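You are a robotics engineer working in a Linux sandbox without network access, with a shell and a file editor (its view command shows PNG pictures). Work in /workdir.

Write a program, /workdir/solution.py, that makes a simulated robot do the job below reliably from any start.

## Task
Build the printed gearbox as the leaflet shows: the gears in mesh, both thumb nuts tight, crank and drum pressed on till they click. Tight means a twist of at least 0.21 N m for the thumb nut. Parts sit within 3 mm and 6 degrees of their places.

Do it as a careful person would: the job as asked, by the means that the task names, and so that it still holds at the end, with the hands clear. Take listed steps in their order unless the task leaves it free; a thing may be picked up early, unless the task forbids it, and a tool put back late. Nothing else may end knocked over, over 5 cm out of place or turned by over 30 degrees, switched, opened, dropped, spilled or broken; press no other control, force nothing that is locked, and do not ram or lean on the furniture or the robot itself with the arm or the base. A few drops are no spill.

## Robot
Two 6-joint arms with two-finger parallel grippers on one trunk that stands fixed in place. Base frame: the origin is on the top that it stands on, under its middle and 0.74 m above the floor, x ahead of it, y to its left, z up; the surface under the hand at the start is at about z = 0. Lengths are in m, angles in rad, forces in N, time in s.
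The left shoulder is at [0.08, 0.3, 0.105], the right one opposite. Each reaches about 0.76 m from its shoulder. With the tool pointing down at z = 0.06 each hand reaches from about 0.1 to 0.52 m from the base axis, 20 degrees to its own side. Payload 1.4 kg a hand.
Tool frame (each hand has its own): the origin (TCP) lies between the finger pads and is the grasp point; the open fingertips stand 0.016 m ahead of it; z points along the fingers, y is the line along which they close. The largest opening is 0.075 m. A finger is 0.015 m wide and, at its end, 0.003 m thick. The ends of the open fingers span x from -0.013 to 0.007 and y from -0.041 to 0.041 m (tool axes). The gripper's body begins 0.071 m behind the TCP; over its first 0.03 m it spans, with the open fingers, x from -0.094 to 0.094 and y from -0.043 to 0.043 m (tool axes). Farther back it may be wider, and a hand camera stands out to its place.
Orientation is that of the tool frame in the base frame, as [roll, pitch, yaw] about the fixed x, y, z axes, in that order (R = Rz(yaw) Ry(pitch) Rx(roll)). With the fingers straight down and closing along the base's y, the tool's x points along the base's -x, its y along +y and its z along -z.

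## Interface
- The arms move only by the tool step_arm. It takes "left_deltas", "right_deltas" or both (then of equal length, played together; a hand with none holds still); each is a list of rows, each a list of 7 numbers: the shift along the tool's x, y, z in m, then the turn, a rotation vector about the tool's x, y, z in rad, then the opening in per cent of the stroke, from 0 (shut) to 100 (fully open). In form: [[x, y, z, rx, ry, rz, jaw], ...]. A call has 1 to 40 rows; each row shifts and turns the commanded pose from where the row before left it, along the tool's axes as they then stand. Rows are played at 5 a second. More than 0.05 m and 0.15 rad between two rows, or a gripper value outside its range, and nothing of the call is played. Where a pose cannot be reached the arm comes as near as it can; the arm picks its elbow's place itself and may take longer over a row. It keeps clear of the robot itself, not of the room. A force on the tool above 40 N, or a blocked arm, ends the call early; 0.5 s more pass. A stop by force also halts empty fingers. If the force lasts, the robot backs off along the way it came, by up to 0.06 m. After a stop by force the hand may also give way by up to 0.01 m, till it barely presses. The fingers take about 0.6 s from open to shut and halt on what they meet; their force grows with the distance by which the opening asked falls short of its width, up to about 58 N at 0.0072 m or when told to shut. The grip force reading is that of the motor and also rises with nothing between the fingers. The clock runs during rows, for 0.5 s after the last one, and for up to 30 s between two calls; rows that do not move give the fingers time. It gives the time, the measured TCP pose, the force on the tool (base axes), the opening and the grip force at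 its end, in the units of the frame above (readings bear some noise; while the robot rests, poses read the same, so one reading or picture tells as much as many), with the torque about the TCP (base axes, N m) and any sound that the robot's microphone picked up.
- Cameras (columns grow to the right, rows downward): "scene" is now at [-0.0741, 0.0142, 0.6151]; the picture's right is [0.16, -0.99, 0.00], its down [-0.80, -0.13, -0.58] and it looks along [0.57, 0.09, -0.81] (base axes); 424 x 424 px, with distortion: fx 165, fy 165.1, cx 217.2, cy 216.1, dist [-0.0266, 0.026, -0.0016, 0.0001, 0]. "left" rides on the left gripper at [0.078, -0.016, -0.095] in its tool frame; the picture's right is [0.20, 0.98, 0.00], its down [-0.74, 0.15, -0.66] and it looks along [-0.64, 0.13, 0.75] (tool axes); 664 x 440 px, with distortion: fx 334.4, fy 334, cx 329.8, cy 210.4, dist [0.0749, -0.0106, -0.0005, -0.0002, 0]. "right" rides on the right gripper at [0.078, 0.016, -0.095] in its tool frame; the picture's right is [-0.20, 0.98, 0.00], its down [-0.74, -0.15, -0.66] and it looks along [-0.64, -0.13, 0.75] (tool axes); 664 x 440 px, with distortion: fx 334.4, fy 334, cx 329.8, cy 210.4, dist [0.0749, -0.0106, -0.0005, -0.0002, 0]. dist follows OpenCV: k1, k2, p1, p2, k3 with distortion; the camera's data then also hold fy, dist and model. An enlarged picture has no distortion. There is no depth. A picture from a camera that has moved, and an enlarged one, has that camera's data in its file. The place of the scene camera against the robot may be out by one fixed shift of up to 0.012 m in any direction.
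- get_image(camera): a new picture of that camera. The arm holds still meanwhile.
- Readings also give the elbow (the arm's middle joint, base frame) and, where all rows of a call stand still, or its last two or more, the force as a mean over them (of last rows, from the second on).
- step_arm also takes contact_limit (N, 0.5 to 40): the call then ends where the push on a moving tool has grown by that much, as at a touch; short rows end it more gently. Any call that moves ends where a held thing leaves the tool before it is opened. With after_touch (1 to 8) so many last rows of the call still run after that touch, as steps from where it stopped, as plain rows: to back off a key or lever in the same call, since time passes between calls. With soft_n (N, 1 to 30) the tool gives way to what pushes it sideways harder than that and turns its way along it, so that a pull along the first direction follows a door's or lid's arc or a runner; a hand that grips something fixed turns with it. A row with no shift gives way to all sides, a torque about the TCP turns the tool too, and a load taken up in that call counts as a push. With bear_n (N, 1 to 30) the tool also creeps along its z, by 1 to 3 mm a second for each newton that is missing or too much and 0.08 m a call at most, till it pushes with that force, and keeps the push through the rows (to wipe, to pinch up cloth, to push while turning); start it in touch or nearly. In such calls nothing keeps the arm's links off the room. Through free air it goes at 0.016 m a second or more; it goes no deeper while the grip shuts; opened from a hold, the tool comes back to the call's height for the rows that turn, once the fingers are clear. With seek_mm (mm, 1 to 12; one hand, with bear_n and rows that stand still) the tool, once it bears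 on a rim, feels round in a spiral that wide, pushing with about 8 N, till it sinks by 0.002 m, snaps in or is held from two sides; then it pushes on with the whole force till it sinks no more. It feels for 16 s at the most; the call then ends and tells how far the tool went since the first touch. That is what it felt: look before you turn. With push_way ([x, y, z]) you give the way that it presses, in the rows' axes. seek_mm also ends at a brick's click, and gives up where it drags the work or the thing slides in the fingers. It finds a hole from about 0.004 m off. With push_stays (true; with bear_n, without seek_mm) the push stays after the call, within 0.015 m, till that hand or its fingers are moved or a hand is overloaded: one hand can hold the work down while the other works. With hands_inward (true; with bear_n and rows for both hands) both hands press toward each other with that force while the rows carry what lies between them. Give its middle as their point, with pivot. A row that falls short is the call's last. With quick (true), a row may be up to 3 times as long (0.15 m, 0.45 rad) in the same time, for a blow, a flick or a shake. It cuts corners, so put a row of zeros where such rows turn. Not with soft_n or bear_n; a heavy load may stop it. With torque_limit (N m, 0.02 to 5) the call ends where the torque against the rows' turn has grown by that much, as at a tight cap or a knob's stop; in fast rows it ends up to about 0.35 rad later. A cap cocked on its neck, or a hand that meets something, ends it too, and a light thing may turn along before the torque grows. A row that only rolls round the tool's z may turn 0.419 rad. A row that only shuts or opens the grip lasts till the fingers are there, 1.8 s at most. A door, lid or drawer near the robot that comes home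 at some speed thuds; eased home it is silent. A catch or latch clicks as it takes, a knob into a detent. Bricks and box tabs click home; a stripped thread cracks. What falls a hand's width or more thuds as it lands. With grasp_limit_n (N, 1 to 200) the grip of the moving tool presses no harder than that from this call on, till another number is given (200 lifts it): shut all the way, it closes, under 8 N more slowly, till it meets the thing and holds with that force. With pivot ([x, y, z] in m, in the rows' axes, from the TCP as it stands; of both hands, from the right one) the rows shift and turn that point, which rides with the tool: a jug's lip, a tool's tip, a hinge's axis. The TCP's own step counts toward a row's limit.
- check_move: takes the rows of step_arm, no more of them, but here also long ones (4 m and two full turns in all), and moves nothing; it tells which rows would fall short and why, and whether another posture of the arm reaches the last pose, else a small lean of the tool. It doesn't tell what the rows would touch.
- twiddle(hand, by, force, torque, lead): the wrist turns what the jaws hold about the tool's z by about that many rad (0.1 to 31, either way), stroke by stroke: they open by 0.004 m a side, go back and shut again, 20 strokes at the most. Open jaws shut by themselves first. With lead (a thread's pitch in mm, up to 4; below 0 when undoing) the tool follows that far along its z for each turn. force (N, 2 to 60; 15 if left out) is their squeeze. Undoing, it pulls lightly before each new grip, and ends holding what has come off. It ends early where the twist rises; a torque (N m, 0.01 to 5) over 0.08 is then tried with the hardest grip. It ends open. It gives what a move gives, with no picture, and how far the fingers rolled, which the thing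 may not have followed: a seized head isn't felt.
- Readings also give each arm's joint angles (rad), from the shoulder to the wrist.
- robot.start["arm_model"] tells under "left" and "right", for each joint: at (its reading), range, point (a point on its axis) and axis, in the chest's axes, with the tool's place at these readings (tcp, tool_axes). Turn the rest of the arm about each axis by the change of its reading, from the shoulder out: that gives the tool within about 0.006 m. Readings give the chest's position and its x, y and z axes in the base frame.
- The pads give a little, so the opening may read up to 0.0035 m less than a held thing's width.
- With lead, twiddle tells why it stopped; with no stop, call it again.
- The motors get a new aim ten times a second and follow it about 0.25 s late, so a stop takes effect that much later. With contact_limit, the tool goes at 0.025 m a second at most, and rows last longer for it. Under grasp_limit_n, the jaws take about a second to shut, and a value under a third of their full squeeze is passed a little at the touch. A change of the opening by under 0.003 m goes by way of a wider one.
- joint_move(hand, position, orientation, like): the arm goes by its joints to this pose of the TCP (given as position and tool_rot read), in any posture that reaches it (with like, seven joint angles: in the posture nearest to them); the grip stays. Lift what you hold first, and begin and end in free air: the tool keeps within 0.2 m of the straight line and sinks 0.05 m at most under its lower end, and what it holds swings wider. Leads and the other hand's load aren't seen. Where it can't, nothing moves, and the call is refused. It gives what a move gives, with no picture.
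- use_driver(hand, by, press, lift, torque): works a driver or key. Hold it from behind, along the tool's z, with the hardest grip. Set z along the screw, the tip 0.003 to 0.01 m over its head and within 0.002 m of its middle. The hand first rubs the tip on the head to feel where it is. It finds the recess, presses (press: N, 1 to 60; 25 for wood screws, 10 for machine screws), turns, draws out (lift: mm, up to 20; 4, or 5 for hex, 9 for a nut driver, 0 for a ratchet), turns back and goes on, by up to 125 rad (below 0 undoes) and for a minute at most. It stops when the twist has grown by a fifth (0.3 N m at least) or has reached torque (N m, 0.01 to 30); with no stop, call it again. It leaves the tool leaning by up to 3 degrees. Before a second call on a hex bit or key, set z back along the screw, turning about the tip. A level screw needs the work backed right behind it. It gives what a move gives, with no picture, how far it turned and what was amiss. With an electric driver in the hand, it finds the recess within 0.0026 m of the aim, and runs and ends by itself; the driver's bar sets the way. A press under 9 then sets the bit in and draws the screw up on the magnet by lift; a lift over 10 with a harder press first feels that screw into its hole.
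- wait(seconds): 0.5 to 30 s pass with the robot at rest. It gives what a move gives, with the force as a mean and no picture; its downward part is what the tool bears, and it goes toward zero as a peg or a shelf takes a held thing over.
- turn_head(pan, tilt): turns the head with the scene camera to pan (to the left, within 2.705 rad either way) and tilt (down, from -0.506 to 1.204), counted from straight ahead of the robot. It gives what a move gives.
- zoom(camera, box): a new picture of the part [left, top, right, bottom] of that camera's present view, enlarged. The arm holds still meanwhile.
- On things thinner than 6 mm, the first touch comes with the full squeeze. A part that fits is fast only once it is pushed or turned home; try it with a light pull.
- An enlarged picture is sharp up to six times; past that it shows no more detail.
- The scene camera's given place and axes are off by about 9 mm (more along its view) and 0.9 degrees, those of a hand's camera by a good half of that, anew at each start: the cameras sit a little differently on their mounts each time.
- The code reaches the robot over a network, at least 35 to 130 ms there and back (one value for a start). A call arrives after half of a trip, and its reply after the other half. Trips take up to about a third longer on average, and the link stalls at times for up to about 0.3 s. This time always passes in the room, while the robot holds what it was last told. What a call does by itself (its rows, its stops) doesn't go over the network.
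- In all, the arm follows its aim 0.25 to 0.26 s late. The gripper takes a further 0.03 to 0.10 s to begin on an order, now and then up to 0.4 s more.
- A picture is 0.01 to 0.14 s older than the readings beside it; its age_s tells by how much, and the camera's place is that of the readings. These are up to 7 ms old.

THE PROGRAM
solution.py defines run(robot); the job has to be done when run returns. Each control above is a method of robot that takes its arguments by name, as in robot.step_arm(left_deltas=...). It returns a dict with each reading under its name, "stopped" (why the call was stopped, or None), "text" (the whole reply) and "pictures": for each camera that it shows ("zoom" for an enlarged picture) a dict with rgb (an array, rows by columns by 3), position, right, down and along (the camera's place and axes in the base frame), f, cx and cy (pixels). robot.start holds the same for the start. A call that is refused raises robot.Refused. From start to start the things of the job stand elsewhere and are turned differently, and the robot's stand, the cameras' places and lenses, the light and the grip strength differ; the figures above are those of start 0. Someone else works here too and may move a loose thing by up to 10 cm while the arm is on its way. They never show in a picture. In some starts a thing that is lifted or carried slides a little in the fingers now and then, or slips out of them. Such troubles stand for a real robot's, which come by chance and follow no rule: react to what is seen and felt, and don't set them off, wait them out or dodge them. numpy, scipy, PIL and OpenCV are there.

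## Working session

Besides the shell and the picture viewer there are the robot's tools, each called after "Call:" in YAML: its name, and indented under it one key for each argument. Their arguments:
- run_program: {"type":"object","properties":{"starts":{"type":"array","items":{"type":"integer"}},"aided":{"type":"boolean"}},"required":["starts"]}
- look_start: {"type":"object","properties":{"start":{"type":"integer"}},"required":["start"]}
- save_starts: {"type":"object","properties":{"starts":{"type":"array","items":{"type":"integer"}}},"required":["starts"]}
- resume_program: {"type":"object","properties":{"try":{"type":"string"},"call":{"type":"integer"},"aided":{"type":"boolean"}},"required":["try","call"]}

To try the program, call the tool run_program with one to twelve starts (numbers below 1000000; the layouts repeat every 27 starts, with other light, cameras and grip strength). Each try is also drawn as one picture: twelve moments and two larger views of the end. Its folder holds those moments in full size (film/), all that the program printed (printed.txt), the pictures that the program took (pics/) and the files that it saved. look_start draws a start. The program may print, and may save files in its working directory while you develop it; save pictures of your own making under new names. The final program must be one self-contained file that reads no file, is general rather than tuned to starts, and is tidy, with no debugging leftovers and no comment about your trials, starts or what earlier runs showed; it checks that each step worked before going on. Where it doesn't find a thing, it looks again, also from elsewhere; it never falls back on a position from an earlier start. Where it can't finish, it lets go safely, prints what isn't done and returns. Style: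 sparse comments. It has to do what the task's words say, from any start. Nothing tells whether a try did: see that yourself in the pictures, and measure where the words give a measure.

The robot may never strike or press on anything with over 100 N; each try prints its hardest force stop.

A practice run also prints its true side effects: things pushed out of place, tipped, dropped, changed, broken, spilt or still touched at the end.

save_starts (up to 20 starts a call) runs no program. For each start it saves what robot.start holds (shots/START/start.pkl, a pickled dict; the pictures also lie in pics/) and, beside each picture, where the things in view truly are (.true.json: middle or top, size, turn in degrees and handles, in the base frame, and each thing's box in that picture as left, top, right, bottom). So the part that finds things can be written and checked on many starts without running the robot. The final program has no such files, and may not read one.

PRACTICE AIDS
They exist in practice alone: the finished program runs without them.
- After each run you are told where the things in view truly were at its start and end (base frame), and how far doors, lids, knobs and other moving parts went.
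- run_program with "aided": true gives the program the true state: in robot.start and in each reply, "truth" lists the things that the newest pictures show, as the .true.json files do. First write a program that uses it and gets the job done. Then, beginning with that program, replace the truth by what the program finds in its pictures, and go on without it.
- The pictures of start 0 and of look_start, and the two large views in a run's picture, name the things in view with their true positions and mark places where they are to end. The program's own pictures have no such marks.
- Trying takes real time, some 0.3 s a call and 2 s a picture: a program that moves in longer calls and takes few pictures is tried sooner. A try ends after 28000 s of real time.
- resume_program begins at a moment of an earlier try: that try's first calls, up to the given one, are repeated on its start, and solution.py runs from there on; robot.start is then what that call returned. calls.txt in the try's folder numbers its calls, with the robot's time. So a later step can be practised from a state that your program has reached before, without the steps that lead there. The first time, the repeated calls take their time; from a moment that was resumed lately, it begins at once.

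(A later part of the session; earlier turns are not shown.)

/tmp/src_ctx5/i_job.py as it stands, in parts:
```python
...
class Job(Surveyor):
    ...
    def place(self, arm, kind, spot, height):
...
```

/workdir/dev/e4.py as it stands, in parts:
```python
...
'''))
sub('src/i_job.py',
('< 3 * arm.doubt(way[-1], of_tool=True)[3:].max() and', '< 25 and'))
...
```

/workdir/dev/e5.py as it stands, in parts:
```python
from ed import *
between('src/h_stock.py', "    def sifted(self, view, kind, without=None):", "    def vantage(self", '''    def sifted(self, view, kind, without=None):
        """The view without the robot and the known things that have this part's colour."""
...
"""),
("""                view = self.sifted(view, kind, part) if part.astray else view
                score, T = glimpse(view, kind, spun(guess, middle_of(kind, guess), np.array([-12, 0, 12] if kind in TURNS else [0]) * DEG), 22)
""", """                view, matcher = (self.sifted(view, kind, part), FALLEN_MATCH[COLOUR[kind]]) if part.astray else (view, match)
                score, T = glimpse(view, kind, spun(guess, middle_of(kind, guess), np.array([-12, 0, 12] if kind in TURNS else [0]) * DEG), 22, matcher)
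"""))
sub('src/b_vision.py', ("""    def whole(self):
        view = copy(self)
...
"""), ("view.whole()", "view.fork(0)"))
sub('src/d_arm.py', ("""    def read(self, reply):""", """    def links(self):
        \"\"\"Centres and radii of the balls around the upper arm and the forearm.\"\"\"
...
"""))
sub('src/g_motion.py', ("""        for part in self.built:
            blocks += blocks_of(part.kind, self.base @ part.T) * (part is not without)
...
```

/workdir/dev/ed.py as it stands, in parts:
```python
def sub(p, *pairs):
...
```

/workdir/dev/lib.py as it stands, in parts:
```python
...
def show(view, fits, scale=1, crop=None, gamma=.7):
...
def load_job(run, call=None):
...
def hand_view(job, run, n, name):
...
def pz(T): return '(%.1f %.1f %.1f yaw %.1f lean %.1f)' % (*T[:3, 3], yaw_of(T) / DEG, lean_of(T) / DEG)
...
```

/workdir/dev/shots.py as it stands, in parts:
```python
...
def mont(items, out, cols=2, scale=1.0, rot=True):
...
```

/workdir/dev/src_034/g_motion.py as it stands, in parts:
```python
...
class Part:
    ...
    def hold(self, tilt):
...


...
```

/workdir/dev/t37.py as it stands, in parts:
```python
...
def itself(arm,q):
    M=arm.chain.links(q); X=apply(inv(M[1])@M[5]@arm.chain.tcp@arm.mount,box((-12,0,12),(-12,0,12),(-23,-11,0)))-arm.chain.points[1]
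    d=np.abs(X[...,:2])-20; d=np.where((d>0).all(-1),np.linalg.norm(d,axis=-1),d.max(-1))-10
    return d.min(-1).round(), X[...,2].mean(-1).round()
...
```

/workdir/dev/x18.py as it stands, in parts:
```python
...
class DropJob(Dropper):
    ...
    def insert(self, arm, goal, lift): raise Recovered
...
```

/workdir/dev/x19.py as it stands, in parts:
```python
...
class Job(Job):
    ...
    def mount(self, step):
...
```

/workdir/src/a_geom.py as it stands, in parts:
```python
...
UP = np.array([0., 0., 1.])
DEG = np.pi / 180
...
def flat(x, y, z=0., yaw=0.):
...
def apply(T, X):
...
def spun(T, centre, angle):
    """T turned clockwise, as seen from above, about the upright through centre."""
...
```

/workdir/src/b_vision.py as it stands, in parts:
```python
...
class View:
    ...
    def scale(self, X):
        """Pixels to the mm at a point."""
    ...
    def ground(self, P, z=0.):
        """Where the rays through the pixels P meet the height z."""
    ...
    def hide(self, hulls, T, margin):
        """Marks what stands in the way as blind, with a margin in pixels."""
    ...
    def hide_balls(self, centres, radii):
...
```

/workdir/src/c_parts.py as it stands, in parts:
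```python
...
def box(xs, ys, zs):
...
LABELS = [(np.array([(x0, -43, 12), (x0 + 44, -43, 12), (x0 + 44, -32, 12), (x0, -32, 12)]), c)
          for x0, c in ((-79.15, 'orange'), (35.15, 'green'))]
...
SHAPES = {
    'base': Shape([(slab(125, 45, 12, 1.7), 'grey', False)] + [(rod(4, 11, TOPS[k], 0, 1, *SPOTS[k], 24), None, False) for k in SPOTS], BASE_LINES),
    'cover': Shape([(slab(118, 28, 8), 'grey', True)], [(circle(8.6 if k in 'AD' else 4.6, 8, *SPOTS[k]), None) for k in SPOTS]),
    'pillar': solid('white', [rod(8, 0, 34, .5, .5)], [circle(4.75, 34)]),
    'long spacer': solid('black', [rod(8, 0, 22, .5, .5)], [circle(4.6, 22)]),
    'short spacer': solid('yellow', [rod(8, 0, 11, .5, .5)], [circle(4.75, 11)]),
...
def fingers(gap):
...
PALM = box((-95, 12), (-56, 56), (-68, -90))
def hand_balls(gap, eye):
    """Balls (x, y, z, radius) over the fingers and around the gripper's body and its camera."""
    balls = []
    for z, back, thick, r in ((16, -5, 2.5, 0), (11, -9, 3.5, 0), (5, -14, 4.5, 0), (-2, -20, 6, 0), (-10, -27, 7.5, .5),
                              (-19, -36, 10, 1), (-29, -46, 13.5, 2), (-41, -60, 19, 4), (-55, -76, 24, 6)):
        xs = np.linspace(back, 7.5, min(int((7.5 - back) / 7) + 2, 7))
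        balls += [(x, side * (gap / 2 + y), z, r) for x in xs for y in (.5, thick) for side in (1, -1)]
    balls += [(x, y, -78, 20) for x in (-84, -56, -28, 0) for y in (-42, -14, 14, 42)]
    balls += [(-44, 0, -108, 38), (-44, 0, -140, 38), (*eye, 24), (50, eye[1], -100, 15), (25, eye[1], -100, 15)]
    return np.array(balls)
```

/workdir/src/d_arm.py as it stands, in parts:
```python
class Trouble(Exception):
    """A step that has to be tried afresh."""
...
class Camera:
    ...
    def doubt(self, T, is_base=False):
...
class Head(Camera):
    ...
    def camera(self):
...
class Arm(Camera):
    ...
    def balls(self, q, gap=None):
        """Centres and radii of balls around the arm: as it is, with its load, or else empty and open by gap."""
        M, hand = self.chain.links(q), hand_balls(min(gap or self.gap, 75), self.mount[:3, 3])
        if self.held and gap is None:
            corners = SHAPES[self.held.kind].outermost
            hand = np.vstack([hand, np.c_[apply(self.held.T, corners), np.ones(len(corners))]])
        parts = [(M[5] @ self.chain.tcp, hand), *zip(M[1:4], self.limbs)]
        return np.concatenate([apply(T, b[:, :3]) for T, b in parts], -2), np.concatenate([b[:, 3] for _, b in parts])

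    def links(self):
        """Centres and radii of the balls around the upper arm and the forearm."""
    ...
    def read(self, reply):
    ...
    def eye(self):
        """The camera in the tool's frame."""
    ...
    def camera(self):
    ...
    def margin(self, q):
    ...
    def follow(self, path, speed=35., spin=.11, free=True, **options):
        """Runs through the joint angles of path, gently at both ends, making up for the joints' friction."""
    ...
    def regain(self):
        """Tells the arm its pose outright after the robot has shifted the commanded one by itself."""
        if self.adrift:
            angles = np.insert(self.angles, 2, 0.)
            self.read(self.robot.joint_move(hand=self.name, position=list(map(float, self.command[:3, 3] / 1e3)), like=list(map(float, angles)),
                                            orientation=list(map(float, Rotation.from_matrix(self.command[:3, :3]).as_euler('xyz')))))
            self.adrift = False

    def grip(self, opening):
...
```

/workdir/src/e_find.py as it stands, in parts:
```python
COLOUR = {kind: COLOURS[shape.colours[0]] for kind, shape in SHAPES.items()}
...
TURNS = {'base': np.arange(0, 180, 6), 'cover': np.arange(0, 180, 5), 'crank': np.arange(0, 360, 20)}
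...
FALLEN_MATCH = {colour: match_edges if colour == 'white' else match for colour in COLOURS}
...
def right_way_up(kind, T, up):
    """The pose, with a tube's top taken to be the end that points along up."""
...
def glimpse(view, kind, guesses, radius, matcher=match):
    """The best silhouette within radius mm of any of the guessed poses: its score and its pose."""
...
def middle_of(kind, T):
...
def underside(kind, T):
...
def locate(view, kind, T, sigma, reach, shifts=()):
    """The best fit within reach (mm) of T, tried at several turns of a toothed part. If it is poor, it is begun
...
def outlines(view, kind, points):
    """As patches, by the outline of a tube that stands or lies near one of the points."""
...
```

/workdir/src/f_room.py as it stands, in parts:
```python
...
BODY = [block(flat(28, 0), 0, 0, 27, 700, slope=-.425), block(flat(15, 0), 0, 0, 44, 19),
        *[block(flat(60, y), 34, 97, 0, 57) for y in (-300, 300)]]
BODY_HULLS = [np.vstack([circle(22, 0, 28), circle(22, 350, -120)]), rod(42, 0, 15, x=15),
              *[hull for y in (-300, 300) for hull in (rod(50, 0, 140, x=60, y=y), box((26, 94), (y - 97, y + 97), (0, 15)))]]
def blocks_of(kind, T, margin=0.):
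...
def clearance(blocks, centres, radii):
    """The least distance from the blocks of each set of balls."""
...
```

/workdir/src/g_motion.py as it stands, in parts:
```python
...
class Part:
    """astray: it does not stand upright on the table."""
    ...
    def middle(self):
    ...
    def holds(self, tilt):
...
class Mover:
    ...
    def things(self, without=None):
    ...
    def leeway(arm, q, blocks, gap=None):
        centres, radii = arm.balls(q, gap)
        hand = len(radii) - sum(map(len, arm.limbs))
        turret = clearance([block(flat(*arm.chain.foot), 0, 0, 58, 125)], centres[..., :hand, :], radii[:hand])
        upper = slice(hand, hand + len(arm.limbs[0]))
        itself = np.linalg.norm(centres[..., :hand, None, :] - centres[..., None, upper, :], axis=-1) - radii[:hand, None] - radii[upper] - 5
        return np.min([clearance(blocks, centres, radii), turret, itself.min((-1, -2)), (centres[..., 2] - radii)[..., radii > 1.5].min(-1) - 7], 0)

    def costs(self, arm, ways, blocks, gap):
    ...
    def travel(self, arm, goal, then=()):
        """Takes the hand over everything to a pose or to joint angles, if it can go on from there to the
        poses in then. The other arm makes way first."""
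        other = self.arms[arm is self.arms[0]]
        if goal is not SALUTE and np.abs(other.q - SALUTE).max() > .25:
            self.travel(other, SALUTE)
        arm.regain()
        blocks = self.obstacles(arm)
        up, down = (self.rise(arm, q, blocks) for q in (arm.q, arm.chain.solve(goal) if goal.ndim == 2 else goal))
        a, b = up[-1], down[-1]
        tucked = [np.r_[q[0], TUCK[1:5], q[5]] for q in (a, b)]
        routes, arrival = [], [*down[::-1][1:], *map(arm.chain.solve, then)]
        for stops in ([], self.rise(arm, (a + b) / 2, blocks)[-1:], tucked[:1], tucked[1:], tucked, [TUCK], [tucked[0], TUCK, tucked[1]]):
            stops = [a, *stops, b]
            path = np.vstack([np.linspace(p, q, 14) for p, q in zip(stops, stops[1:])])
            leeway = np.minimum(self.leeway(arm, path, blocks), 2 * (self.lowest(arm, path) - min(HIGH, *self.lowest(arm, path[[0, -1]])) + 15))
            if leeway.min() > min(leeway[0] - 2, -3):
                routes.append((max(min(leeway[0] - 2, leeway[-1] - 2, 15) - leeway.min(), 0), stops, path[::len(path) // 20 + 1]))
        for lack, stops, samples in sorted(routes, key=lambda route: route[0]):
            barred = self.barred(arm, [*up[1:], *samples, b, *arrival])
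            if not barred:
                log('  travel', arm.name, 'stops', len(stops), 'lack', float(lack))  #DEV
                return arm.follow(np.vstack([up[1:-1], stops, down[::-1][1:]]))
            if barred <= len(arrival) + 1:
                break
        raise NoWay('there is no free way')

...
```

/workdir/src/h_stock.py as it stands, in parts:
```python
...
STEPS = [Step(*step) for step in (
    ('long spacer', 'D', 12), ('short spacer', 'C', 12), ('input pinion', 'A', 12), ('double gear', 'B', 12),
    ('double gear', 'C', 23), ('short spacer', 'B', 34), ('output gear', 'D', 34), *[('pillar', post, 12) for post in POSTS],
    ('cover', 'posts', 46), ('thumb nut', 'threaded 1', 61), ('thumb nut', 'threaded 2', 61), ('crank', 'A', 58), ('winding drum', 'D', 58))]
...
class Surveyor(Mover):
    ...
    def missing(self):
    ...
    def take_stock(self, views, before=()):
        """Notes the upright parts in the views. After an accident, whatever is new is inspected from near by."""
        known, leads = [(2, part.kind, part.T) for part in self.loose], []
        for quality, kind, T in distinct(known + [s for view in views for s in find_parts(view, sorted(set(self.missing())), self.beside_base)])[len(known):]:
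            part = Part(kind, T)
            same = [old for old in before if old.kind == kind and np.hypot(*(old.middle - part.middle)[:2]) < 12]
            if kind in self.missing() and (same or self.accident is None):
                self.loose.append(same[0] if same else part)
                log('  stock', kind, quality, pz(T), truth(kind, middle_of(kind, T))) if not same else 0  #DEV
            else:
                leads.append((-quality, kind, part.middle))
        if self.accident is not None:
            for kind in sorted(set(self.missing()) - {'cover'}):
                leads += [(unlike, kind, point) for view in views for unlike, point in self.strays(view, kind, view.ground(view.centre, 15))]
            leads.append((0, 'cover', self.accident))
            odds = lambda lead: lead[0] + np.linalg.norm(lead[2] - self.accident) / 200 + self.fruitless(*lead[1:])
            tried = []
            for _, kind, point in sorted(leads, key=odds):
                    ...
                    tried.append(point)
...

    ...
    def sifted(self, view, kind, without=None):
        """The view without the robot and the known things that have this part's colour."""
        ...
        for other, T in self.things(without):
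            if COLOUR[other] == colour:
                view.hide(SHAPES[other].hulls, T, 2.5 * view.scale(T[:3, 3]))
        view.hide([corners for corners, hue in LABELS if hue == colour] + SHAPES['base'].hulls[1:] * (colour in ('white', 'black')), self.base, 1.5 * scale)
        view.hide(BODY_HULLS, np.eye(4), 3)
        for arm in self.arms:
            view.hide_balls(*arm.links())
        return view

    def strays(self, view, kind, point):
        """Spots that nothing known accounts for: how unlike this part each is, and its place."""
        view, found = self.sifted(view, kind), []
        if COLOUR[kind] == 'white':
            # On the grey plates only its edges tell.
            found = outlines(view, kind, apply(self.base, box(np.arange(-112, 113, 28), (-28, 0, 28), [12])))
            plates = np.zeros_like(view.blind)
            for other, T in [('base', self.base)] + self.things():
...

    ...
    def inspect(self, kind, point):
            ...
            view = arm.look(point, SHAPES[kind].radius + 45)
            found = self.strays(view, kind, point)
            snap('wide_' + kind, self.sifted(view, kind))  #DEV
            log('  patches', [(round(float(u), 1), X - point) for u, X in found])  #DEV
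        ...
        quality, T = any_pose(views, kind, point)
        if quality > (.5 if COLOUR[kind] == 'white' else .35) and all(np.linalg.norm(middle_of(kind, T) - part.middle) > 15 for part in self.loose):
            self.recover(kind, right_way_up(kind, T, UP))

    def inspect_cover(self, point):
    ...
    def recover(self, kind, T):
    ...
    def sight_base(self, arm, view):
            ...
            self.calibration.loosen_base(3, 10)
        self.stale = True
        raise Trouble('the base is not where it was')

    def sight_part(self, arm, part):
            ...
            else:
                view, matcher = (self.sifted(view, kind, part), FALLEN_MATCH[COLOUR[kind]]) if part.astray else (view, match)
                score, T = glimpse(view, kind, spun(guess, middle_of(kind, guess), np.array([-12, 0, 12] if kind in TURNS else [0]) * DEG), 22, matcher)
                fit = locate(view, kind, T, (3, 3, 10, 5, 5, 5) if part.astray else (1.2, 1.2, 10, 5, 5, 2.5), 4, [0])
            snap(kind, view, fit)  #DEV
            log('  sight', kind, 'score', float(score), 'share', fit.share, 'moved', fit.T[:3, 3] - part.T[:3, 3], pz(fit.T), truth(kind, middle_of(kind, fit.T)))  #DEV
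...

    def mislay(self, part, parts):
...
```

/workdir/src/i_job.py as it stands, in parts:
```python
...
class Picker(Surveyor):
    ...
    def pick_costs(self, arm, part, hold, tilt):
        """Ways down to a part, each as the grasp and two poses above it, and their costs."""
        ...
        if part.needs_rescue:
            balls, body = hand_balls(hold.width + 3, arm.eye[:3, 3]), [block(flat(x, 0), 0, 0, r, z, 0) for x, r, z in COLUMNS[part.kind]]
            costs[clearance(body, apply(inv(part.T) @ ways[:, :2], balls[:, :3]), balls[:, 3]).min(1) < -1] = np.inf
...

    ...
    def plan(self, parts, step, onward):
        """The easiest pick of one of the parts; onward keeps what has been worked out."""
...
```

```bash
cd /workdir && sed -i 's/X=apply(inv(M\[1\])@M/X=apply(np.linalg.inv(M[1])@M/' dev/t37.py && python3 dev/t37.py | sed 's/np.float64//g; s/array//g'; sed -n 60,159p src/a_geom.py
```

```text
/workdir/runs/036_start7 [555 1026s] INSPECT pillar [ 14.2 235.1  15. ] truth [164. - [557 1030s] 
   2.0 [153.  -1. 131.  77.  97. -13.] ((0.0), (92.0)) 0.0
   3.0 [131. -20. 128.  87.  90.  -1.] ((2.0), (122.0)) 2.0
   4.0 [118. -20. 128.  86.  87.  10.] ((12.0), (120.0)) 12.0
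/workdir/runs/036_start7 [729 1323s] INSPECT pillar [ 16.9 230.9  15. ] truth [164. - [731 1328s] 
   2.1 [144.   1. 130.  78.  96. -11.] ((4.0), (94.0)) 4.0
   2.9 [123. -19. 127.  86.  89.   3.] ((4.0), (121.0)) 4.0
   4.0 [ 91.  -5. 124.  88.  81.  17.] ((40.0), (132.0)) 40.0
/workdir/runs/036_start9 [594 1206s] INSPECT pillar [  33.9 -220.6   15. ] truth [95. [596 1212s] 
   3.7 [124.   4. 129.  75.  94.  -7.] ((7.0), (83.0)) 7.0
   4.3 [140.   1. 133.  74.  98. -14.] ((-1.0), (79.0)) -1.0
   4.5 [123. -18. 130.  83.  92.  -9.] ((-0.0), (109.0)) -0.0
-10 0 5.0 (([-20., -11.,   5.]), ([51., 67., 97.]))
-10 348 5.0 (([-21., -12.,   4.]), ([51., 68., 97.]))
-10 336 5.0 (([-8., -8.,  3.]), ([51., 67., 96.]))
-10 324 5.0 (([ 7.,  8., 12.]), ([51., 67., 96.]))
-20 324 1.0 (([ 2.,  2., 11.]), ([ 61.,  77., 106.]))
-20 336 1.0 (([-12.,  -3.,  12.]), ([ 62.,  78., 108.]))
-20 348 1.0 (([-9., -0., 14.]), ([ 62.,  79., 109.]))
-20 0 1.1 (([-8.,  1., 15.]), ([ 62.,  79., 109.]))
-26 312 0.9 (([10., 10., 14.]), ([ 66.,  82., 111.]))
-26 324 0.9 (([-2.,  1., 13.]), ([ 67.,  84., 113.]))
-26 336 1.0 (([-6.,  3., 16.]), ([ 69.,  85., 115.]))
-26 348 1.0 (([-2.,  6., 19.]), ([ 70.,  87., 117.]))
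-32 300 1.4 (([15., 15., 16.]), ([ 70.,  86., 114.]))
-32 312 2.0 (([ 6.,  6., 14.]), ([ 72.,  88., 117.]))
-32 324 2.1 (([-4.,  4., 17.]), ([ 74.,  91., 120.]))
-32 348 2.2 (([ 3., 11., 23.]), ([ 78.,  95., 126.]))
-38 300 1.7 (([10.,  9., 13.]), ([ 75.,  90., 118.]))
-38 348 8.2 (([ 8., 16., 27.]), ([ 86., 104., 135.]))
-38 312 9.0 (([ 2.,  5., 16.]), ([ 78.,  94., 123.]))
-38 288 9.2 (([16., 15., 14.]), ([ 72.,  87., 114.]))
-44 324 17.8 (([ 4., 12., 24.]), ([ 88., 105., 135.]))
-44 312 26.6 (([ 0.,  6., 19.]), ([ 84., 100., 129.]))
-44 0 inf (([14., 21., 31.]), ([ 98., 115., 147.]))
-44 12 inf (([15., 22., 32.]), ([ 99., 117., 149.]))


def untwist(x):
    return pose(x[3:], rot(x[:3]))


def adjoint(T):
    R = T[:3, :3]
    return np.block([[R, 0 * R], [np.cross(T[:3, 3], R.T).T, R]])


def between(A, B, count):
    """Poses on the straight way from A to B, both included."""
    k = np.linspace(0, 1, count)[:, None]
    return pose(A[:3, 3] + k * (B[:3, 3] - A[:3, 3]), A[:3, :3] @ rot(k * rotvec(A[:3, :3].T @ B[:3, :3])))


def unit(v):
    return v / np.maximum(np.linalg.norm(v, axis=-1, keepdims=True), 1e-12)


def wrap(a, period=2 * np.pi):
    return (a + period / 2) % period - period / 2


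def yaw_of(T):
    return np.arctan2(T[1, 0], T[0, 0])


def lean_of(T):
    return np.arccos(np.clip(T[2, 2], -1, 1))


def tool_down(yaw, tilt=0.):
    """Fingers down, the camera looking toward yaw; a positive tilt points the fingers that way too."""
    return rot(UP * yaw) @ rot((0, -tilt, 0)) @ np.diag([-1., 1., -1.])


class Chain:
    """Kinematics of one arm. Joints: turret, shoulder, elbow, wrist pitch, wrist swing, roll."""
    USED = [0, 1, 3, 4, 5, 6]
    SQUARE = np.array([0, 0, 1, 1, 1, 0]) * np.pi / 2

    def __init__(self, model, chest):
        at, self.limits, point, axis = (np.array(model[k], float)[self.USED] for k in ('at', 'range', 'point', 'axis'))
        self.limits[2, 0] = .4
        self.zero, self.points, self.axes = at, point * 1e3 + chest, unit(axis)
        self.tcp = pose(np.array(model['tcp']) * 1e3 + chest, Rotation.from_matrix(np.array(model['tool_axes']).T).as_matrix())
        self.tcp, (self.points, self.axes) = self.forward(self.SQUARE), self.lines(self.SQUARE)
        self.zero, self.sense = self.SQUARE, np.sign(self.axes[0, 2])
        foot, shoulder, elbow, pitch, hinge, roll = self.points
        self.foot = foot[:2]
        self.shoulder = np.array([shoulder[0] - foot[0], shoulder[2]])
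        self.upper, self.fore = elbow[2] - shoulder[2], (pitch - elbow)[[0, 2]]
        self.drop = pitch[2] - hinge[2]
        self.wrist = apply(inv(self.tcp), (roll[0], roll[1], hinge[2]))

    def links(self, q):
        """How each link has moved from the square posture."""
        R = rot(self.axes * (q - self.zero)[..., None])
        turns = np.moveaxis(pose(self.points - (R @ self.points[..., None])[..., 0], R), -3, 0)
        return list(accumulate(turns, np.matmul))

    def forward(self, q):
        return self.links(q)[5] @ self.tcp

    def lines(self, q):
        M = np.array(self.links(q))
        return apply(M, self.points[:, None])[:, 0], (M[:, :3, :3] @ self.axes[..., None])[..., 0]

    def levers(self, q):
        """How much farther out than usual the weight hangs from shoulder, elbow and wrist."""
        slope = q[..., 1] + q[..., 2] - np.pi / 2
        hand = 150 * np.cos(slope + q[..., 3])
        fore = self.fore[0] * np.cos(slope) + self.fore[1] * np.sin(slope) + .6 * hand
        return np.stack([self.upper * np.sin(q[..., 1]) + fore - 350, fore - 250, hand], -1) / 300

    def solve(self, T):
        """Joint angles for one pose or a stack of poses; NaN where the arm is too short."""
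        R = T[..., :3, :3]
        w = T[..., :3, 3] + R @ self.wrist
        bearing = np.arctan2(w[..., 1] - self.foot[1], w[..., 0] - self.foot[0])
        c, s = np.cos(bearing), np.sin(bearing)
        out, side = np.stack([c, s, 0 * c], -1), np.stack([-s, c, 0 * c], -1)
        z = R[..., 2]
        tilt = np.arctan2((z * out).sum(-1), -z[..., 2])
        r = np.hypot(w[..., 0] - self.foot[0], w[..., 1] - self.foot[1]) - self.drop * np.sin(tilt) - self.shoulder[0]
        h = w[..., 2] + self.drop * np.cos(tilt) - self.shoulder[1]
        a, b, d = self.upper, np.hypot(*self.fore), np.hypot(r, h)
        with np.errstate(invalid='ignore'):
            q1 = np.arctan2(r, h) - np.arccos((a * a + d * d - b * b) / (2 * a * d))
            q2 = np.arccos((d * d - a * a - b * b) / (2 * a * b)) + np.arctan2(self.fore[1], self.fore[0])
        hinge = out * np.cos(tilt)[..., None] + UP * np.sin(tilt)[..., None]
        q4 = np.pi / 2 - self.sense * np.arcsin(np.clip((z * side).sum(-1), -1, 1))
        q5 = self.sense * np.arctan2((hinge * R[..., 1]).sum(-1), -(hinge * R[..., 0]).sum(-1))
        return np.stack([self.sense * bearing, q1, q2, np.pi - tilt - q1 - q2, q4, q5], -1)

    def margin(self, q):
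        """Distance to the nearest joint limit; negative where the pose is out of reach."""
        return np.nan_to_num(np.minimum(q - self.limits[:, 0], self.limits[:, 1] - q).min(-1), nan=-1.)
```

```bash
cd /workdir/dev && python3 - <<'E'
from ed import *
sub('src/c_parts.py',
 ("""    balls += [(-44, 0, -108, 38), (-44, 0, -140, 38), (*eye, 24), (50, eye[1], -100, 15), (25, eye[1], -100, 15)]
""", """    balls += [(-44, 0, -108, 38), (-44, 0, -140, 38), (50, eye[1, 3], -100, 15), (25, eye[1, 3], -100, 15)]
    balls += [(*apply(eye, (0, 0, -11.5)), 18), *[(*corner, 6) for corner in apply(eye, box((-12, 12), (-12, 12), (-23, 0)))]]
"""))
sub('src/d_arm.py', ("hand_balls(min(gap or self.gap, 75), self.mount[:3, 3])", "hand_balls(min(gap or self.gap, 75), self.mount)"),
 ("""        if self.adrift:
            angles = np.insert(self.angles, 2, 0.)
            self.read(self.robot.joint_move(hand=self.name, position=list(map(float, self.command[:3, 3] / 1e3)), like=list(map(float, angles)),
                                            orientation=list(map(float, Rotation.from_matrix(self.command[:3, :3]).as_euler('xyz')))))
            self.adrift = False
""", """        if self.adrift:
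            with suppress(self.robot.Refused):
                self.read(self.robot.joint_move(hand=self.name, position=(self.command[:3, 3] / 1e3).tolist(), like=np.insert(self.angles, 2, 0.).tolist(),
                                                orientation=Rotation.from_matrix(self.command[:3, :3]).as_euler('xyz').tolist()))
                self.adrift = False
"""))
sub('src/i_job.py', ("hand_balls(hold.width + 3, arm.eye[:3, 3])", "hand_balls(hold.width + 3, arm.mount)"),
 ("""        self.stale = True
        raise Trouble(f'no {step.kind} is in reach')""", """        for part in [part for part in self.loose if part.kind == step.kind]:
            self.mislay(part, self.loose)
        self.stale = True
        raise Trouble(f'no {step.kind} is in reach')"""))
sub('src/g_motion.py',
 ("""        upper = slice(hand, hand + len(arm.limbs[0]))
        itself = np.linalg.norm(centres[..., :hand, None, :] - centres[..., None, upper, :], axis=-1) - radii[:hand, None] - radii[upper] - 5
        return np.min([clearance(blocks, centres, radii), turret, itself.min((-1, -2)), (centres[..., 2] - radii)[..., radii > 1.5].min(-1) - 7], 0)
""", """        M = arm.chain.links(q)[1]
        X = (centres[..., :hand, :] - M[..., None, :3, 3]) @ M[..., :3, :3] - arm.chain.points[1]
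        upper_arm = np.linalg.norm(np.maximum(np.abs(X - (0, 0, 140)) - (20, 20, 120), 0), axis=-1) - 10 - radii[:hand]
        return np.min([clearance(blocks, centres, radii), turret, upper_arm.min(-1), (centres[..., 2] - radii)[..., radii > 1.5].min(-1) - 7], 0)
"""),
 ("""                return arm.follow(np.vstack([up[1:-1], stops, down[::-1][1:]]))
""", """                tight = self.leeway(arm, np.vstack([samples, down]), BODY + self.room.walls).min() < 15
                return arm.follow(np.vstack([up[1:-1], stops, down[::-1][1:]]), *(13, .05) * int(tight))
"""))
sub('src/h_stock.py',
 ("""            if COLOUR[other] == colour:
                view.hide(SHAPES[other].hulls, T, 2.5 * view.scale(T[:3, 3]))
        view.hide([corners for corners, hue in LABELS if hue == colour] + SHAPES['base'].hulls[1:] * (colour in ('white', 'black')), self.base, 1.5 * scale)
        view.hide(BODY_HULLS, np.eye(4), 3)
        for arm in self.arms:
            view.hide_balls(*arm.links())
        return view
""", """            if COLOUR[other] == colour:
                view.hide(SHAPES[other].hulls, T, (2.5 if T[2, 3] > 6 else 6) * view.scale(T[:3, 3]))
        view.hide([corners for corners, hue in LABELS if hue == colour], self.base, 1.5 * scale)
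        if colour in ('white', 'black'):
            view.hide(SHAPES['base'].hulls[1:], self.base, 1.5 * scale)
            view.hide(BODY_HULLS, np.eye(4), 10 * scale)
            for arm in self.arms:
                view.hide_balls(*arm.links())
        return view
"""),
 ('''    def strays(self, view, kind, point):
        """Spots that nothing known accounts for: how unlike this part each is, and its place."""''',
  '''    def strays(self, view, kind, point, likely):
        """Spots that nothing known accounts for, as far away as point: how unlike this part each is, and its place."""'''),
 ("""            # On the grey plates only its edges tell.
            found = outlines(view, kind, apply(self.base, box(np.arange(-112, 113, 28), (-28, 0, 28), [12])))
""", """            # Before anything pale only its edges tell; they are looked for at the likely points.
            found = outlines(view, kind, likely)
"""),
 ("""            for kind in sorted(set(self.missing()) - {'cover'}):
                leads += [(unlike, kind, point) for view in views for unlike, point in self.strays(view, kind, view.ground(view.centre, 15))]
""", """            plate = apply(self.base, box(np.arange(-112, 113, 28), (-28, 0, 28), [12]))
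            for kind, view in product(sorted(set(self.missing()) - {'cover'}), views):
                leads += [(unlike, kind, point) for unlike, point in self.strays(view, kind, view.ground(view.centre, 15), plate)]
"""),
 ("found = self.strays(view, kind, point)\n", "found = self.strays(view, kind, point, point + box((-26, 0, 26), (-26, 0, 26), [-min(point[2], 14)]))\n"),
 ("""        if quality > (.5 if COLOUR[kind] == 'white' else .35) and all(np.linalg.norm(middle_of(kind, T) - part.middle) > 15 for part in self.loose):
            self.recover(kind, right_way_up(kind, T, UP))
""", """        middle, things = middle_of(kind, T), [b for thing in [('base', self.base)] + self.things() for b in blocks_of(*thing)]
        rests = -10 < underside(kind, T) < 10 or -5 < clearance(things, middle[None], 0) < SHAPES[kind].radius + 5
        if rests and quality > (.5 if COLOUR[kind] == 'white' else .35) and all(np.linalg.norm(middle - part.middle) > 15 for part in self.loose):
            self.recover(kind, right_way_up(kind, T, UP))
"""),
 ("""                view, matcher = (self.sifted(view, kind, part), FALLEN_MATCH[COLOUR[kind]]) if part.astray else (view, match)
                score, T = glimpse(view, kind, spun(guess, middle_of(kind, guess), np.array([-12, 0, 12] if kind in TURNS else [0]) * DEG), 22, matcher)
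                fit = locate(view, kind, T, (3, 3, 10, 5, 5, 5) if part.astray else (1.2, 1.2, 10, 5, 5, 2.5), 4, [0])
""", """                view = self.sifted(view, kind, part) if part.astray else view
                guesses = spun(guess, middle_of(kind, guess), np.array([-12, 0, 12] if kind in TURNS else [0]) * DEG)
                sigma = (3, 3, 10, 5, 5, 5) if part.astray else (1.2, 1.2, 10, 5, 5, 2.5)
                sights = [glimpse(view, kind, guesses, 22, matcher) for matcher in {match, FALLEN_MATCH[COLOUR[kind]]}]
                score, fit = max(((score, locate(view, kind, T, sigma, 4, [0])) for score, T in sights), key=lambda sight: sight[0] * sight[1].share)
"""))
E
cd ..; cat > dev/t39.py <<'E'
import sys; sys.path.insert(0,'/workdir/dev')
from lib import *
job=load_job('037_start54',90); arm=job.arms[0]
part=[p for p in job.loose if p.kind=='input pinion'][0]
for tilt in np.array([-10,-20,-26,-32,-38,-44])*DEG:
    ways,costs=job.pick_costs(arm,part,part.holds(tilt)[0],tilt)
    print(int(tilt/DEG),[(12*int(k),round(float(costs[k]),1)) for k in np.argsort(costs)[:4]])
job=load_job('037_start70',400)
for xy in ((72,34),(0,56),(3,59),(-20,60),(40,-55)):
    p=Part('short spacer',flat(*xy)); job.loose.append(p); t=time.time()
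    pl=job.plan([p],STEPS[5],{}); print(xy,pl.cost,pl.arm and pl.arm.name,pl.tilt and pl.tilt/DEG,time.time()-t); job.loose.remove(p)
# pillar by the leaflet
job=load_job('037_start63',510); part=[p for p in job.loose if p.kind=='pillar'][0]
arm,v=hand_view(job,'037_start63',512,'right'); v.hide(fingers(34)+[PALM],arm.T,6)
for m in match,match_edges:
    s,T=glimpse(v,'pillar',[part.T],22,m); f=locate(v,'pillar',T,(1.2,1.2,10,5,5,2.5),4,[0]); print(s,f.share,pz(f.T))
point=np.array([531.2,-31.4,17]); job.loose.remove(part)
for n in 530,534:
  for name in 'left','right':
    arm,v=hand_view(job,'037_start63',n,name)
    if arm.margin(arm.q)<0: continue
    v.hide(fingers(75)+[PALM],arm.T,6); t=time.time()
    print(n,name,[(round(float(u),2),X-point) for u,X in job.strays(v,'pillar',point,point+box((-26,0,26),(-26,0,26),[-14]))],time.time()-t)
E
python3 dev/t39.py; python3 dev/sn.py 037_start63 2 0.6 '530_wide*' '623_any0*'
```

```text
-10 [(324, 6.1), (312, 37.3), (0, inf), (12, inf)]
-20 [(312, 1.5), (300, 22.6), (324, 37.0), (0, inf)]
-26 [(300, 3.7), (312, 3.7), (0, inf), (12, inf)]
-32 [(300, 1.6), (312, 10.2), (0, 13.9), (348, 20.8)]
-38 [(300, 4.5), (348, 8.2), (288, 9.2), (336, 15.2)]
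-44 [(324, 18.0), (0, inf), (24, inf), (12, inf)]
(72, 34) 4.337743756641173 left -10.0 1.1419122219085693
(0, 56) 7.528392922625123 left -20.0 1.6839144229888916
(3, 59) 6.791121788360702 left -20.0 1.5577983856201172
(-20, 60) 3.137233618380621 left -10.0 0.9750411510467529
(40, -55) 6.54993396959315 left 0.0 1.4238700866699219
0.49589336 0.36288428 (524.1 -64.8 -0.3 yaw -4.2 lean 1.5)
0.7938492776137911 0.4005774 (523.3 -73.5 -2.1 yaw -2.4 lean 1.6)
530 right [(-0.02, array([-20.28, -20.2 ,   3.  ])), (0.56, array([147.74, -64.6 ,  -0.  ]))] 1.8787000179290771
534 right [(0.25, array([ -6.01, -21.69,   3.  ])), (1.64, array([-23.3 ,  11.86,  -6.  ])), (0.2, array([-24.72,   8.08,   0.  ])), (0.35, array([ -8.09, -19.6 ,   0.  ]))] 1.0028588771820068
2
```

View /workdir/pics/a.png

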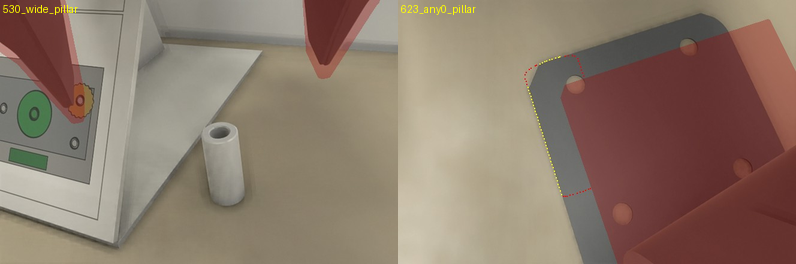

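```bash
cd /workdir && cat > dev/t40.py <<'E'
import sys; sys.path.insert(0,'/workdir/dev')
from lib import *
job=load_job('037_start63',510); part=[p for p in job.loose if p.kind=='pillar'][0]
arm,v=hand_view(job,'037_start63',512,'right'); v.hide(fingers(34)+[PALM],arm.T,6)
print(arm.q/DEG, arm.doubt(part.T), v.camera[:3,3]); ims=[]
for m in match,match_edges:
    s,T=glimpse(v,'pillar',[part.T],22,m)
    ray=middle_of('pillar',T)-v.camera[:3,3]
    for sig,sh in (((1.2,1.2,10,5,5,2.5),[0]),((3,3,10,15,15,10),[0]),((3,3,10,15,15,10),[0,ray*.12,ray*.24,-ray*.12])):
        f=locate(v,'pillar',T,sig,4,sh); print(s,f.share,pz(f.T))
    ims.append(('a',show(v,[f])))
mont(ims,'/workdir/pics/a.png',2,.7)
E
python3 dev/t40.py; grep "  base right" runs/037_start63/log.txt | cut -c1-150 | head -12; grep -h "  sight" runs/03[4-7]*/log.txt | awk '{for(i=1;i<=NF;i++) if($i=="share") s=$(i+1); if (s<.62) print}' | cut -c1-150 | head -40
```

```text
[ 17.1   42.86  66.72  47.49  46.95 -58.37] [0.18 0.37 0.22 1.73 1.4  1.41] [ 501.27 -188.06   68.49]
0.49589336 0.36288428 (524.1 -64.8 -0.3 yaw -4.2 lean 1.5)
0.49589336 0.7513615 (526.4 -47.1 -10.3 yaw 0.4 lean 1.7)
0.49589336 0.7513654 (526.4 -47.0 -10.3 yaw 0.6 lean 1.7)
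0.7938492776137911 0.4005774 (523.3 -73.5 -2.1 yaw -2.4 lean 1.6)
0.7938492776137911 0.7555459 (526.4 -47.0 -10.3 yaw -2.6 lean 1.7)
0.7938492776137911 0.7555459 (526.4 -47.0 -10.3 yaw -2.6 lean 1.7)
[15 16s]   base right sigma [ 4.5  6.6  5.8 40.6 41.  39.1] share 0.72 support 0.40 n 221 miss [  2.1   4.    3.6 -35.6 -12.   22.9]
[18 22s]   base right sigma [1.  1.  0.7 3.5 3.4 4.8] share 0.77 support 0.59 n 393 miss [-0.2 -0.  -0.  -2.5 -0.7 -1.7]
[21 29s]   base right sigma [1.1 1.2 0.6 3.5 3.8 2.7] share 0.75 support 0.41 n 241 miss [-0.5  1.   0.5 -4.1 -1.1  0.9]
[325 484s]   base right sigma [0.9 0.8 0.6 2.7 3.  3. ] share 0.91 support 0.37 n 433 miss [ 0.   0.4  0.1 -3.5  1.5  1.8]
[333 494s]   base right sigma [0.6 0.6 0.5 2.2 2.3 2.4] share 0.92 support 0.47 n 390 miss [-0.   0.1  0.1 -1.5  0.3  0.6]
[631 1121s]   sight crank score 0.75 share 0.33 moved [-6.  -2.6  0.3] (525.0 201.1 0.3 yaw 124.9 lean 0.6) truth [529. 213.   9.] err [-11.   -1.9   
[113 172s]   sight double gear score 0.28 share 0.11 moved [10.2 29.4 -0.4] (228.4 153.9 -0.4 yaw 32.9 lean 0.1) truth [223. 177.  11.] err [  5.3 -23
[258 368s]   sight pillar score 0.90 share 0.59 moved [ 3.7 -8.2  4.4] (203.7 -138.9 4.4 yaw -5.3 lean 1.2) truth [ 191. -132.   17.] err [13.  -6.8  
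[61 109s]   sight short spacer score 0.00 share 0.03 moved [ 23.5 -15.1   0.1] (194.6 -12.4 0.1 yaw -0.4 lean 0.0) truth [199. -50.   6.] err [-4.4 37
[252 433s]   sight short spacer score 0.75 share 0.49 moved [ 4.6 -4.7  8.9] (67.2 -158.5 8.9 yaw -1.9 lean 90.8) truth [  76. -169.    6.] err [-10.6
[64 120s]   sight short spacer score 0.00 share 0.03 moved [ 8.6 16.7 -0.1] (164.3 57.3 -0.1 yaw -0.4 lean 0.0) truth [177.  84.   6.] err [-12.7 -26.
[35 88s]   sight long spacer score 0.02 share 0.10 moved [30.  -9.2 -0. ] (411.8 134.1 -0.0 yaw 1.2 lean 0.1) truth [307. 168.  11.] err [104.8 -33.9 
[53 128s]   sight long spacer score 0.62 share 0.57 moved [-2.2  1.3 -0.8] (298.6 179.5 -0.8 yaw 3.9 lean 0.3) truth [307. 168.  11.] err [-8.4 11.4 -
[55 130s]   sight long spacer score 0.26 share 0.45 moved [-0.9 -0.1  0.8] (298.2 178.9 0.1 yaw 7.2 lean 0.2) truth [307. 168.  11.] err [-8.8 10.9  0
[73 174s]   sight long spacer score 0.64 share 0.50 moved [-2.2  0.8 -1.1] (298.7 178.5 -1.1 yaw -1.5 lean 0.3) truth [307. 168.  11.] err [-8.3 10.5 
[75 174s]   sight long spacer score 0.65 share 0.57 moved [-2.5  0.7 -1.1] (298.4 178.4 -1.1 yaw -4.0 lean 0.2) truth [307. 168.  11.] err [-8.7 10.4 
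[77 176s]   sight long spacer score 0.62 share 0.54 moved [-0.2  0.2  0.3] (298.7 178.6 -0.6 yaw -0.5 lean 0.3) truth [307. 168.  11.] err [-8.3 10.5 
[79 176s]   sight long spacer score 0.61 share 0.59 moved [-0.1  0.2  0.3] (298.8 178.5 -0.6 yaw -0.8 lean 0.3) truth [307. 168.  11.] err [-8.2 10.5 
[74 130s]   sight long spacer score 0.89 share 0.60 moved [-1.  -1.   0.3] (353.4 -154.0 -0.3 yaw 3.5 lean 0.5) truth [ 354. -153.   11.] err [-0.5 -1
[35 76s]   sight output gear score 0.45 share 0.16 moved [36.7  8.4  0.2] (266.2 337.9 0.2 yaw 1.1 lean 0.2) truth [286. 336.  17.] err [-19.8   1.8  
[546 979s]   sight pillar score 0.86 share 0.44 moved [-5.3 -0.7 -0.7] (615.0 -125.7 -0.7 yaw -53.6 lean 0.8) truth [ 616. -148.   17.] err [-1.1 22.1
[557 995s]   sight pillar score 0.90 share 0.23 moved [-25.  -26.2   2.8] (595.1 -152.7 1.0 yaw -41.3 lean 0.1) truth [ 616. -148.   17.] err [-21.   
[731 1329s]   sight pillar score 0.40 share 0.22 moved [-5.3  2.8 -0.5] (290.7 28.3 15.2 yaw -0.5 lean 89.6) truth [218.  81.  17.] err [ 73.4 -69.7  
[1196 2134s]   sight thumb nut score 0.76 share 0.59 moved [ 0.5  0.9 -4.7] (338.0 117.9 9.0 yaw -137.7 lean 15.3) truth [ 535. -141.    7.] err [-198
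[1199 2135s]   sight thumb nut score 0.81 share 0.43 moved [-0.5  0.5 -0.8] (337.5 118.4 8.1 yaw -138.0 lean 15.3) truth [ 535. -141.    7.] err [-198
[1201 2137s]   sight thumb nut score 0.82 share 0.44 moved [-1.9 -3.5  3.8] (335.6 114.9 11.9 yaw -139.0 lean 13.8) truth [ 535. -141.    7.] err [-20
[1203 2139s]   sight thumb nut score 0.78 share 0.47 moved [-0.2  0.1  1.1] (335.4 115.0 13.1 yaw -138.6 lean 13.4) truth [ 535. -141.    7.] err [-20
[85 168s]   sight output gear score 0.51 share 0.13 moved [ 4.7 13.7  0.6] (361.6 27.2 24.6 yaw 136.1 lean 132.8) truth [374.  26.  14.] err [-3.2 -7.
[248 474s]   sight cover score 0.08 share 0.57 moved [ 9.6 -1.  -0.2] (473.9 21.3 -0.3 yaw 92.3 lean 0.1) truth [472.  28.   4.] err [ 1.9 -6.7 -0.3] 
[464 845s]   sight thumb nut score 0.82 share 0.61 moved [-0.3 -0.7  0.6] (294.7 54.8 23.5 yaw 149.1 lean 177.6) truth [304.  45.  19.] err [-9.5  9.6
[431 816s]   sight output gear score 0.42 share 0.15 moved [-13.1  -4.9  -0.1] (394.3 235.5 24.5 yaw 59.2 lean 132.2) truth [394. 224.  14.] err [-1.9
[224 383s]   sight cover score 0.08 share 0.10 moved [14.3  1.7  0.1] (431.9 60.0 -2.2 yaw 93.5 lean 0.1) truth [462.  48.   4.] err [-30.1  12.   -2.
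[247 434s]   sight cover score 0.10 share 0.53 moved [-9.5  0.3  0.3] (454.1 62.2 -1.4 yaw 93.2 lean 0.5) truth [462.  48.   4.] err [-7.9 14.1 -1.4] 
[229 443s]   sight pillar score 0.65 share 0.56 moved [ 1.5 -0.4 -1.8] (524.2 -46.7 -8.0 yaw 154.7 lean 0.9) truth [528. -30.  17.] err [ -4.  -16.5  
[231 444s]   sight pillar score 0.62 share 0.55 moved [-0.3 -0.1  0.4] (523.6 -44.1 -2.7 yaw 153.3 lean 0.5) truth [528. -30.  17.] err [ -4.4 -14.   
[688 1384s]   sight pillar score 0.44 share 0.22 moved [ 4.6  1.9 -0.7] (272.1 231.5 16.0 yaw 173.1 lean 89.9) truth [309. 125.  29.] err [-39.4  89.7
[883 1742s]   sight pillar score 0.72 share 0.36 moved [ 6.9 14.2 -0.9] (531.7 -31.0 -11.8 yaw 8.0 lean 0.6) truth [528. -30.  17.] err [  3.5  -1.  -
[303 456s]   sight pillar score 0.82 share 0.54 moved [ 5.9 -7.5  3.6] (203.6 -138.2 3.6 yaw -2.2 lean 1.4) truth [ 191. -132.   17.] err [13.  -5.9  
[348 555s]   sight pillar score 0.60 share 0.27 moved [ -1.8 -52.1  -2. ] (108.4 -198.6 6.9 yaw -1.2 lean 90.2) truth [  99. -133.    7.] err [ 11.5 -
[445 658s]   sight pillar score 0.61 share 0.53 moved [ 1.7 -3.4 -0.1] (402.2 202.9 6.4 yaw -159.5 lean 90.9) truth [390. 220.   7.] err [ 3.3 -2.6 -0
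[512 764s]   sight pillar score 0.49 share 0.36 moved [ -7.7 -33.5  -0.3] (524.6 -65.4 -0.3 yaw 2.8 lean 1.5) truth [260.  12.  29.] err [264.1 -77.4 
[236 398s]   sight double gear score 0.30 share 0.22 moved [ 16.2 -32.5  -0.1] (421.8 358.8 -2.7 yaw -23.1 lean 0.1) truth [441. 325.  11.] err [-19.2
[136 282s]   sight long spacer score 0.62 share 0.55 moved [ 0.3 -3.1  0.9] (209.5 217.8 -1.9 yaw 161.3 lean 11.7) truth [201. 220.  11.] err [ 7.6 -0
[138 284s]   sight long spacer score 0.62 share 0.52 moved [-0.8  0.4  0.7] (208.7 218.2 -1.2 yaw 160.4 lean 10.0) truth [201. 220.  11.] err [ 7.1 -0
[157 314s]   sight long spacer score 0.89 share 0.60 moved [0.2 0.6 0.2] (192.9 38.9 0.4 yaw 50.7 lean 0.4) truth [193.  35.  11.] err [-0.   3.9  0.4
```

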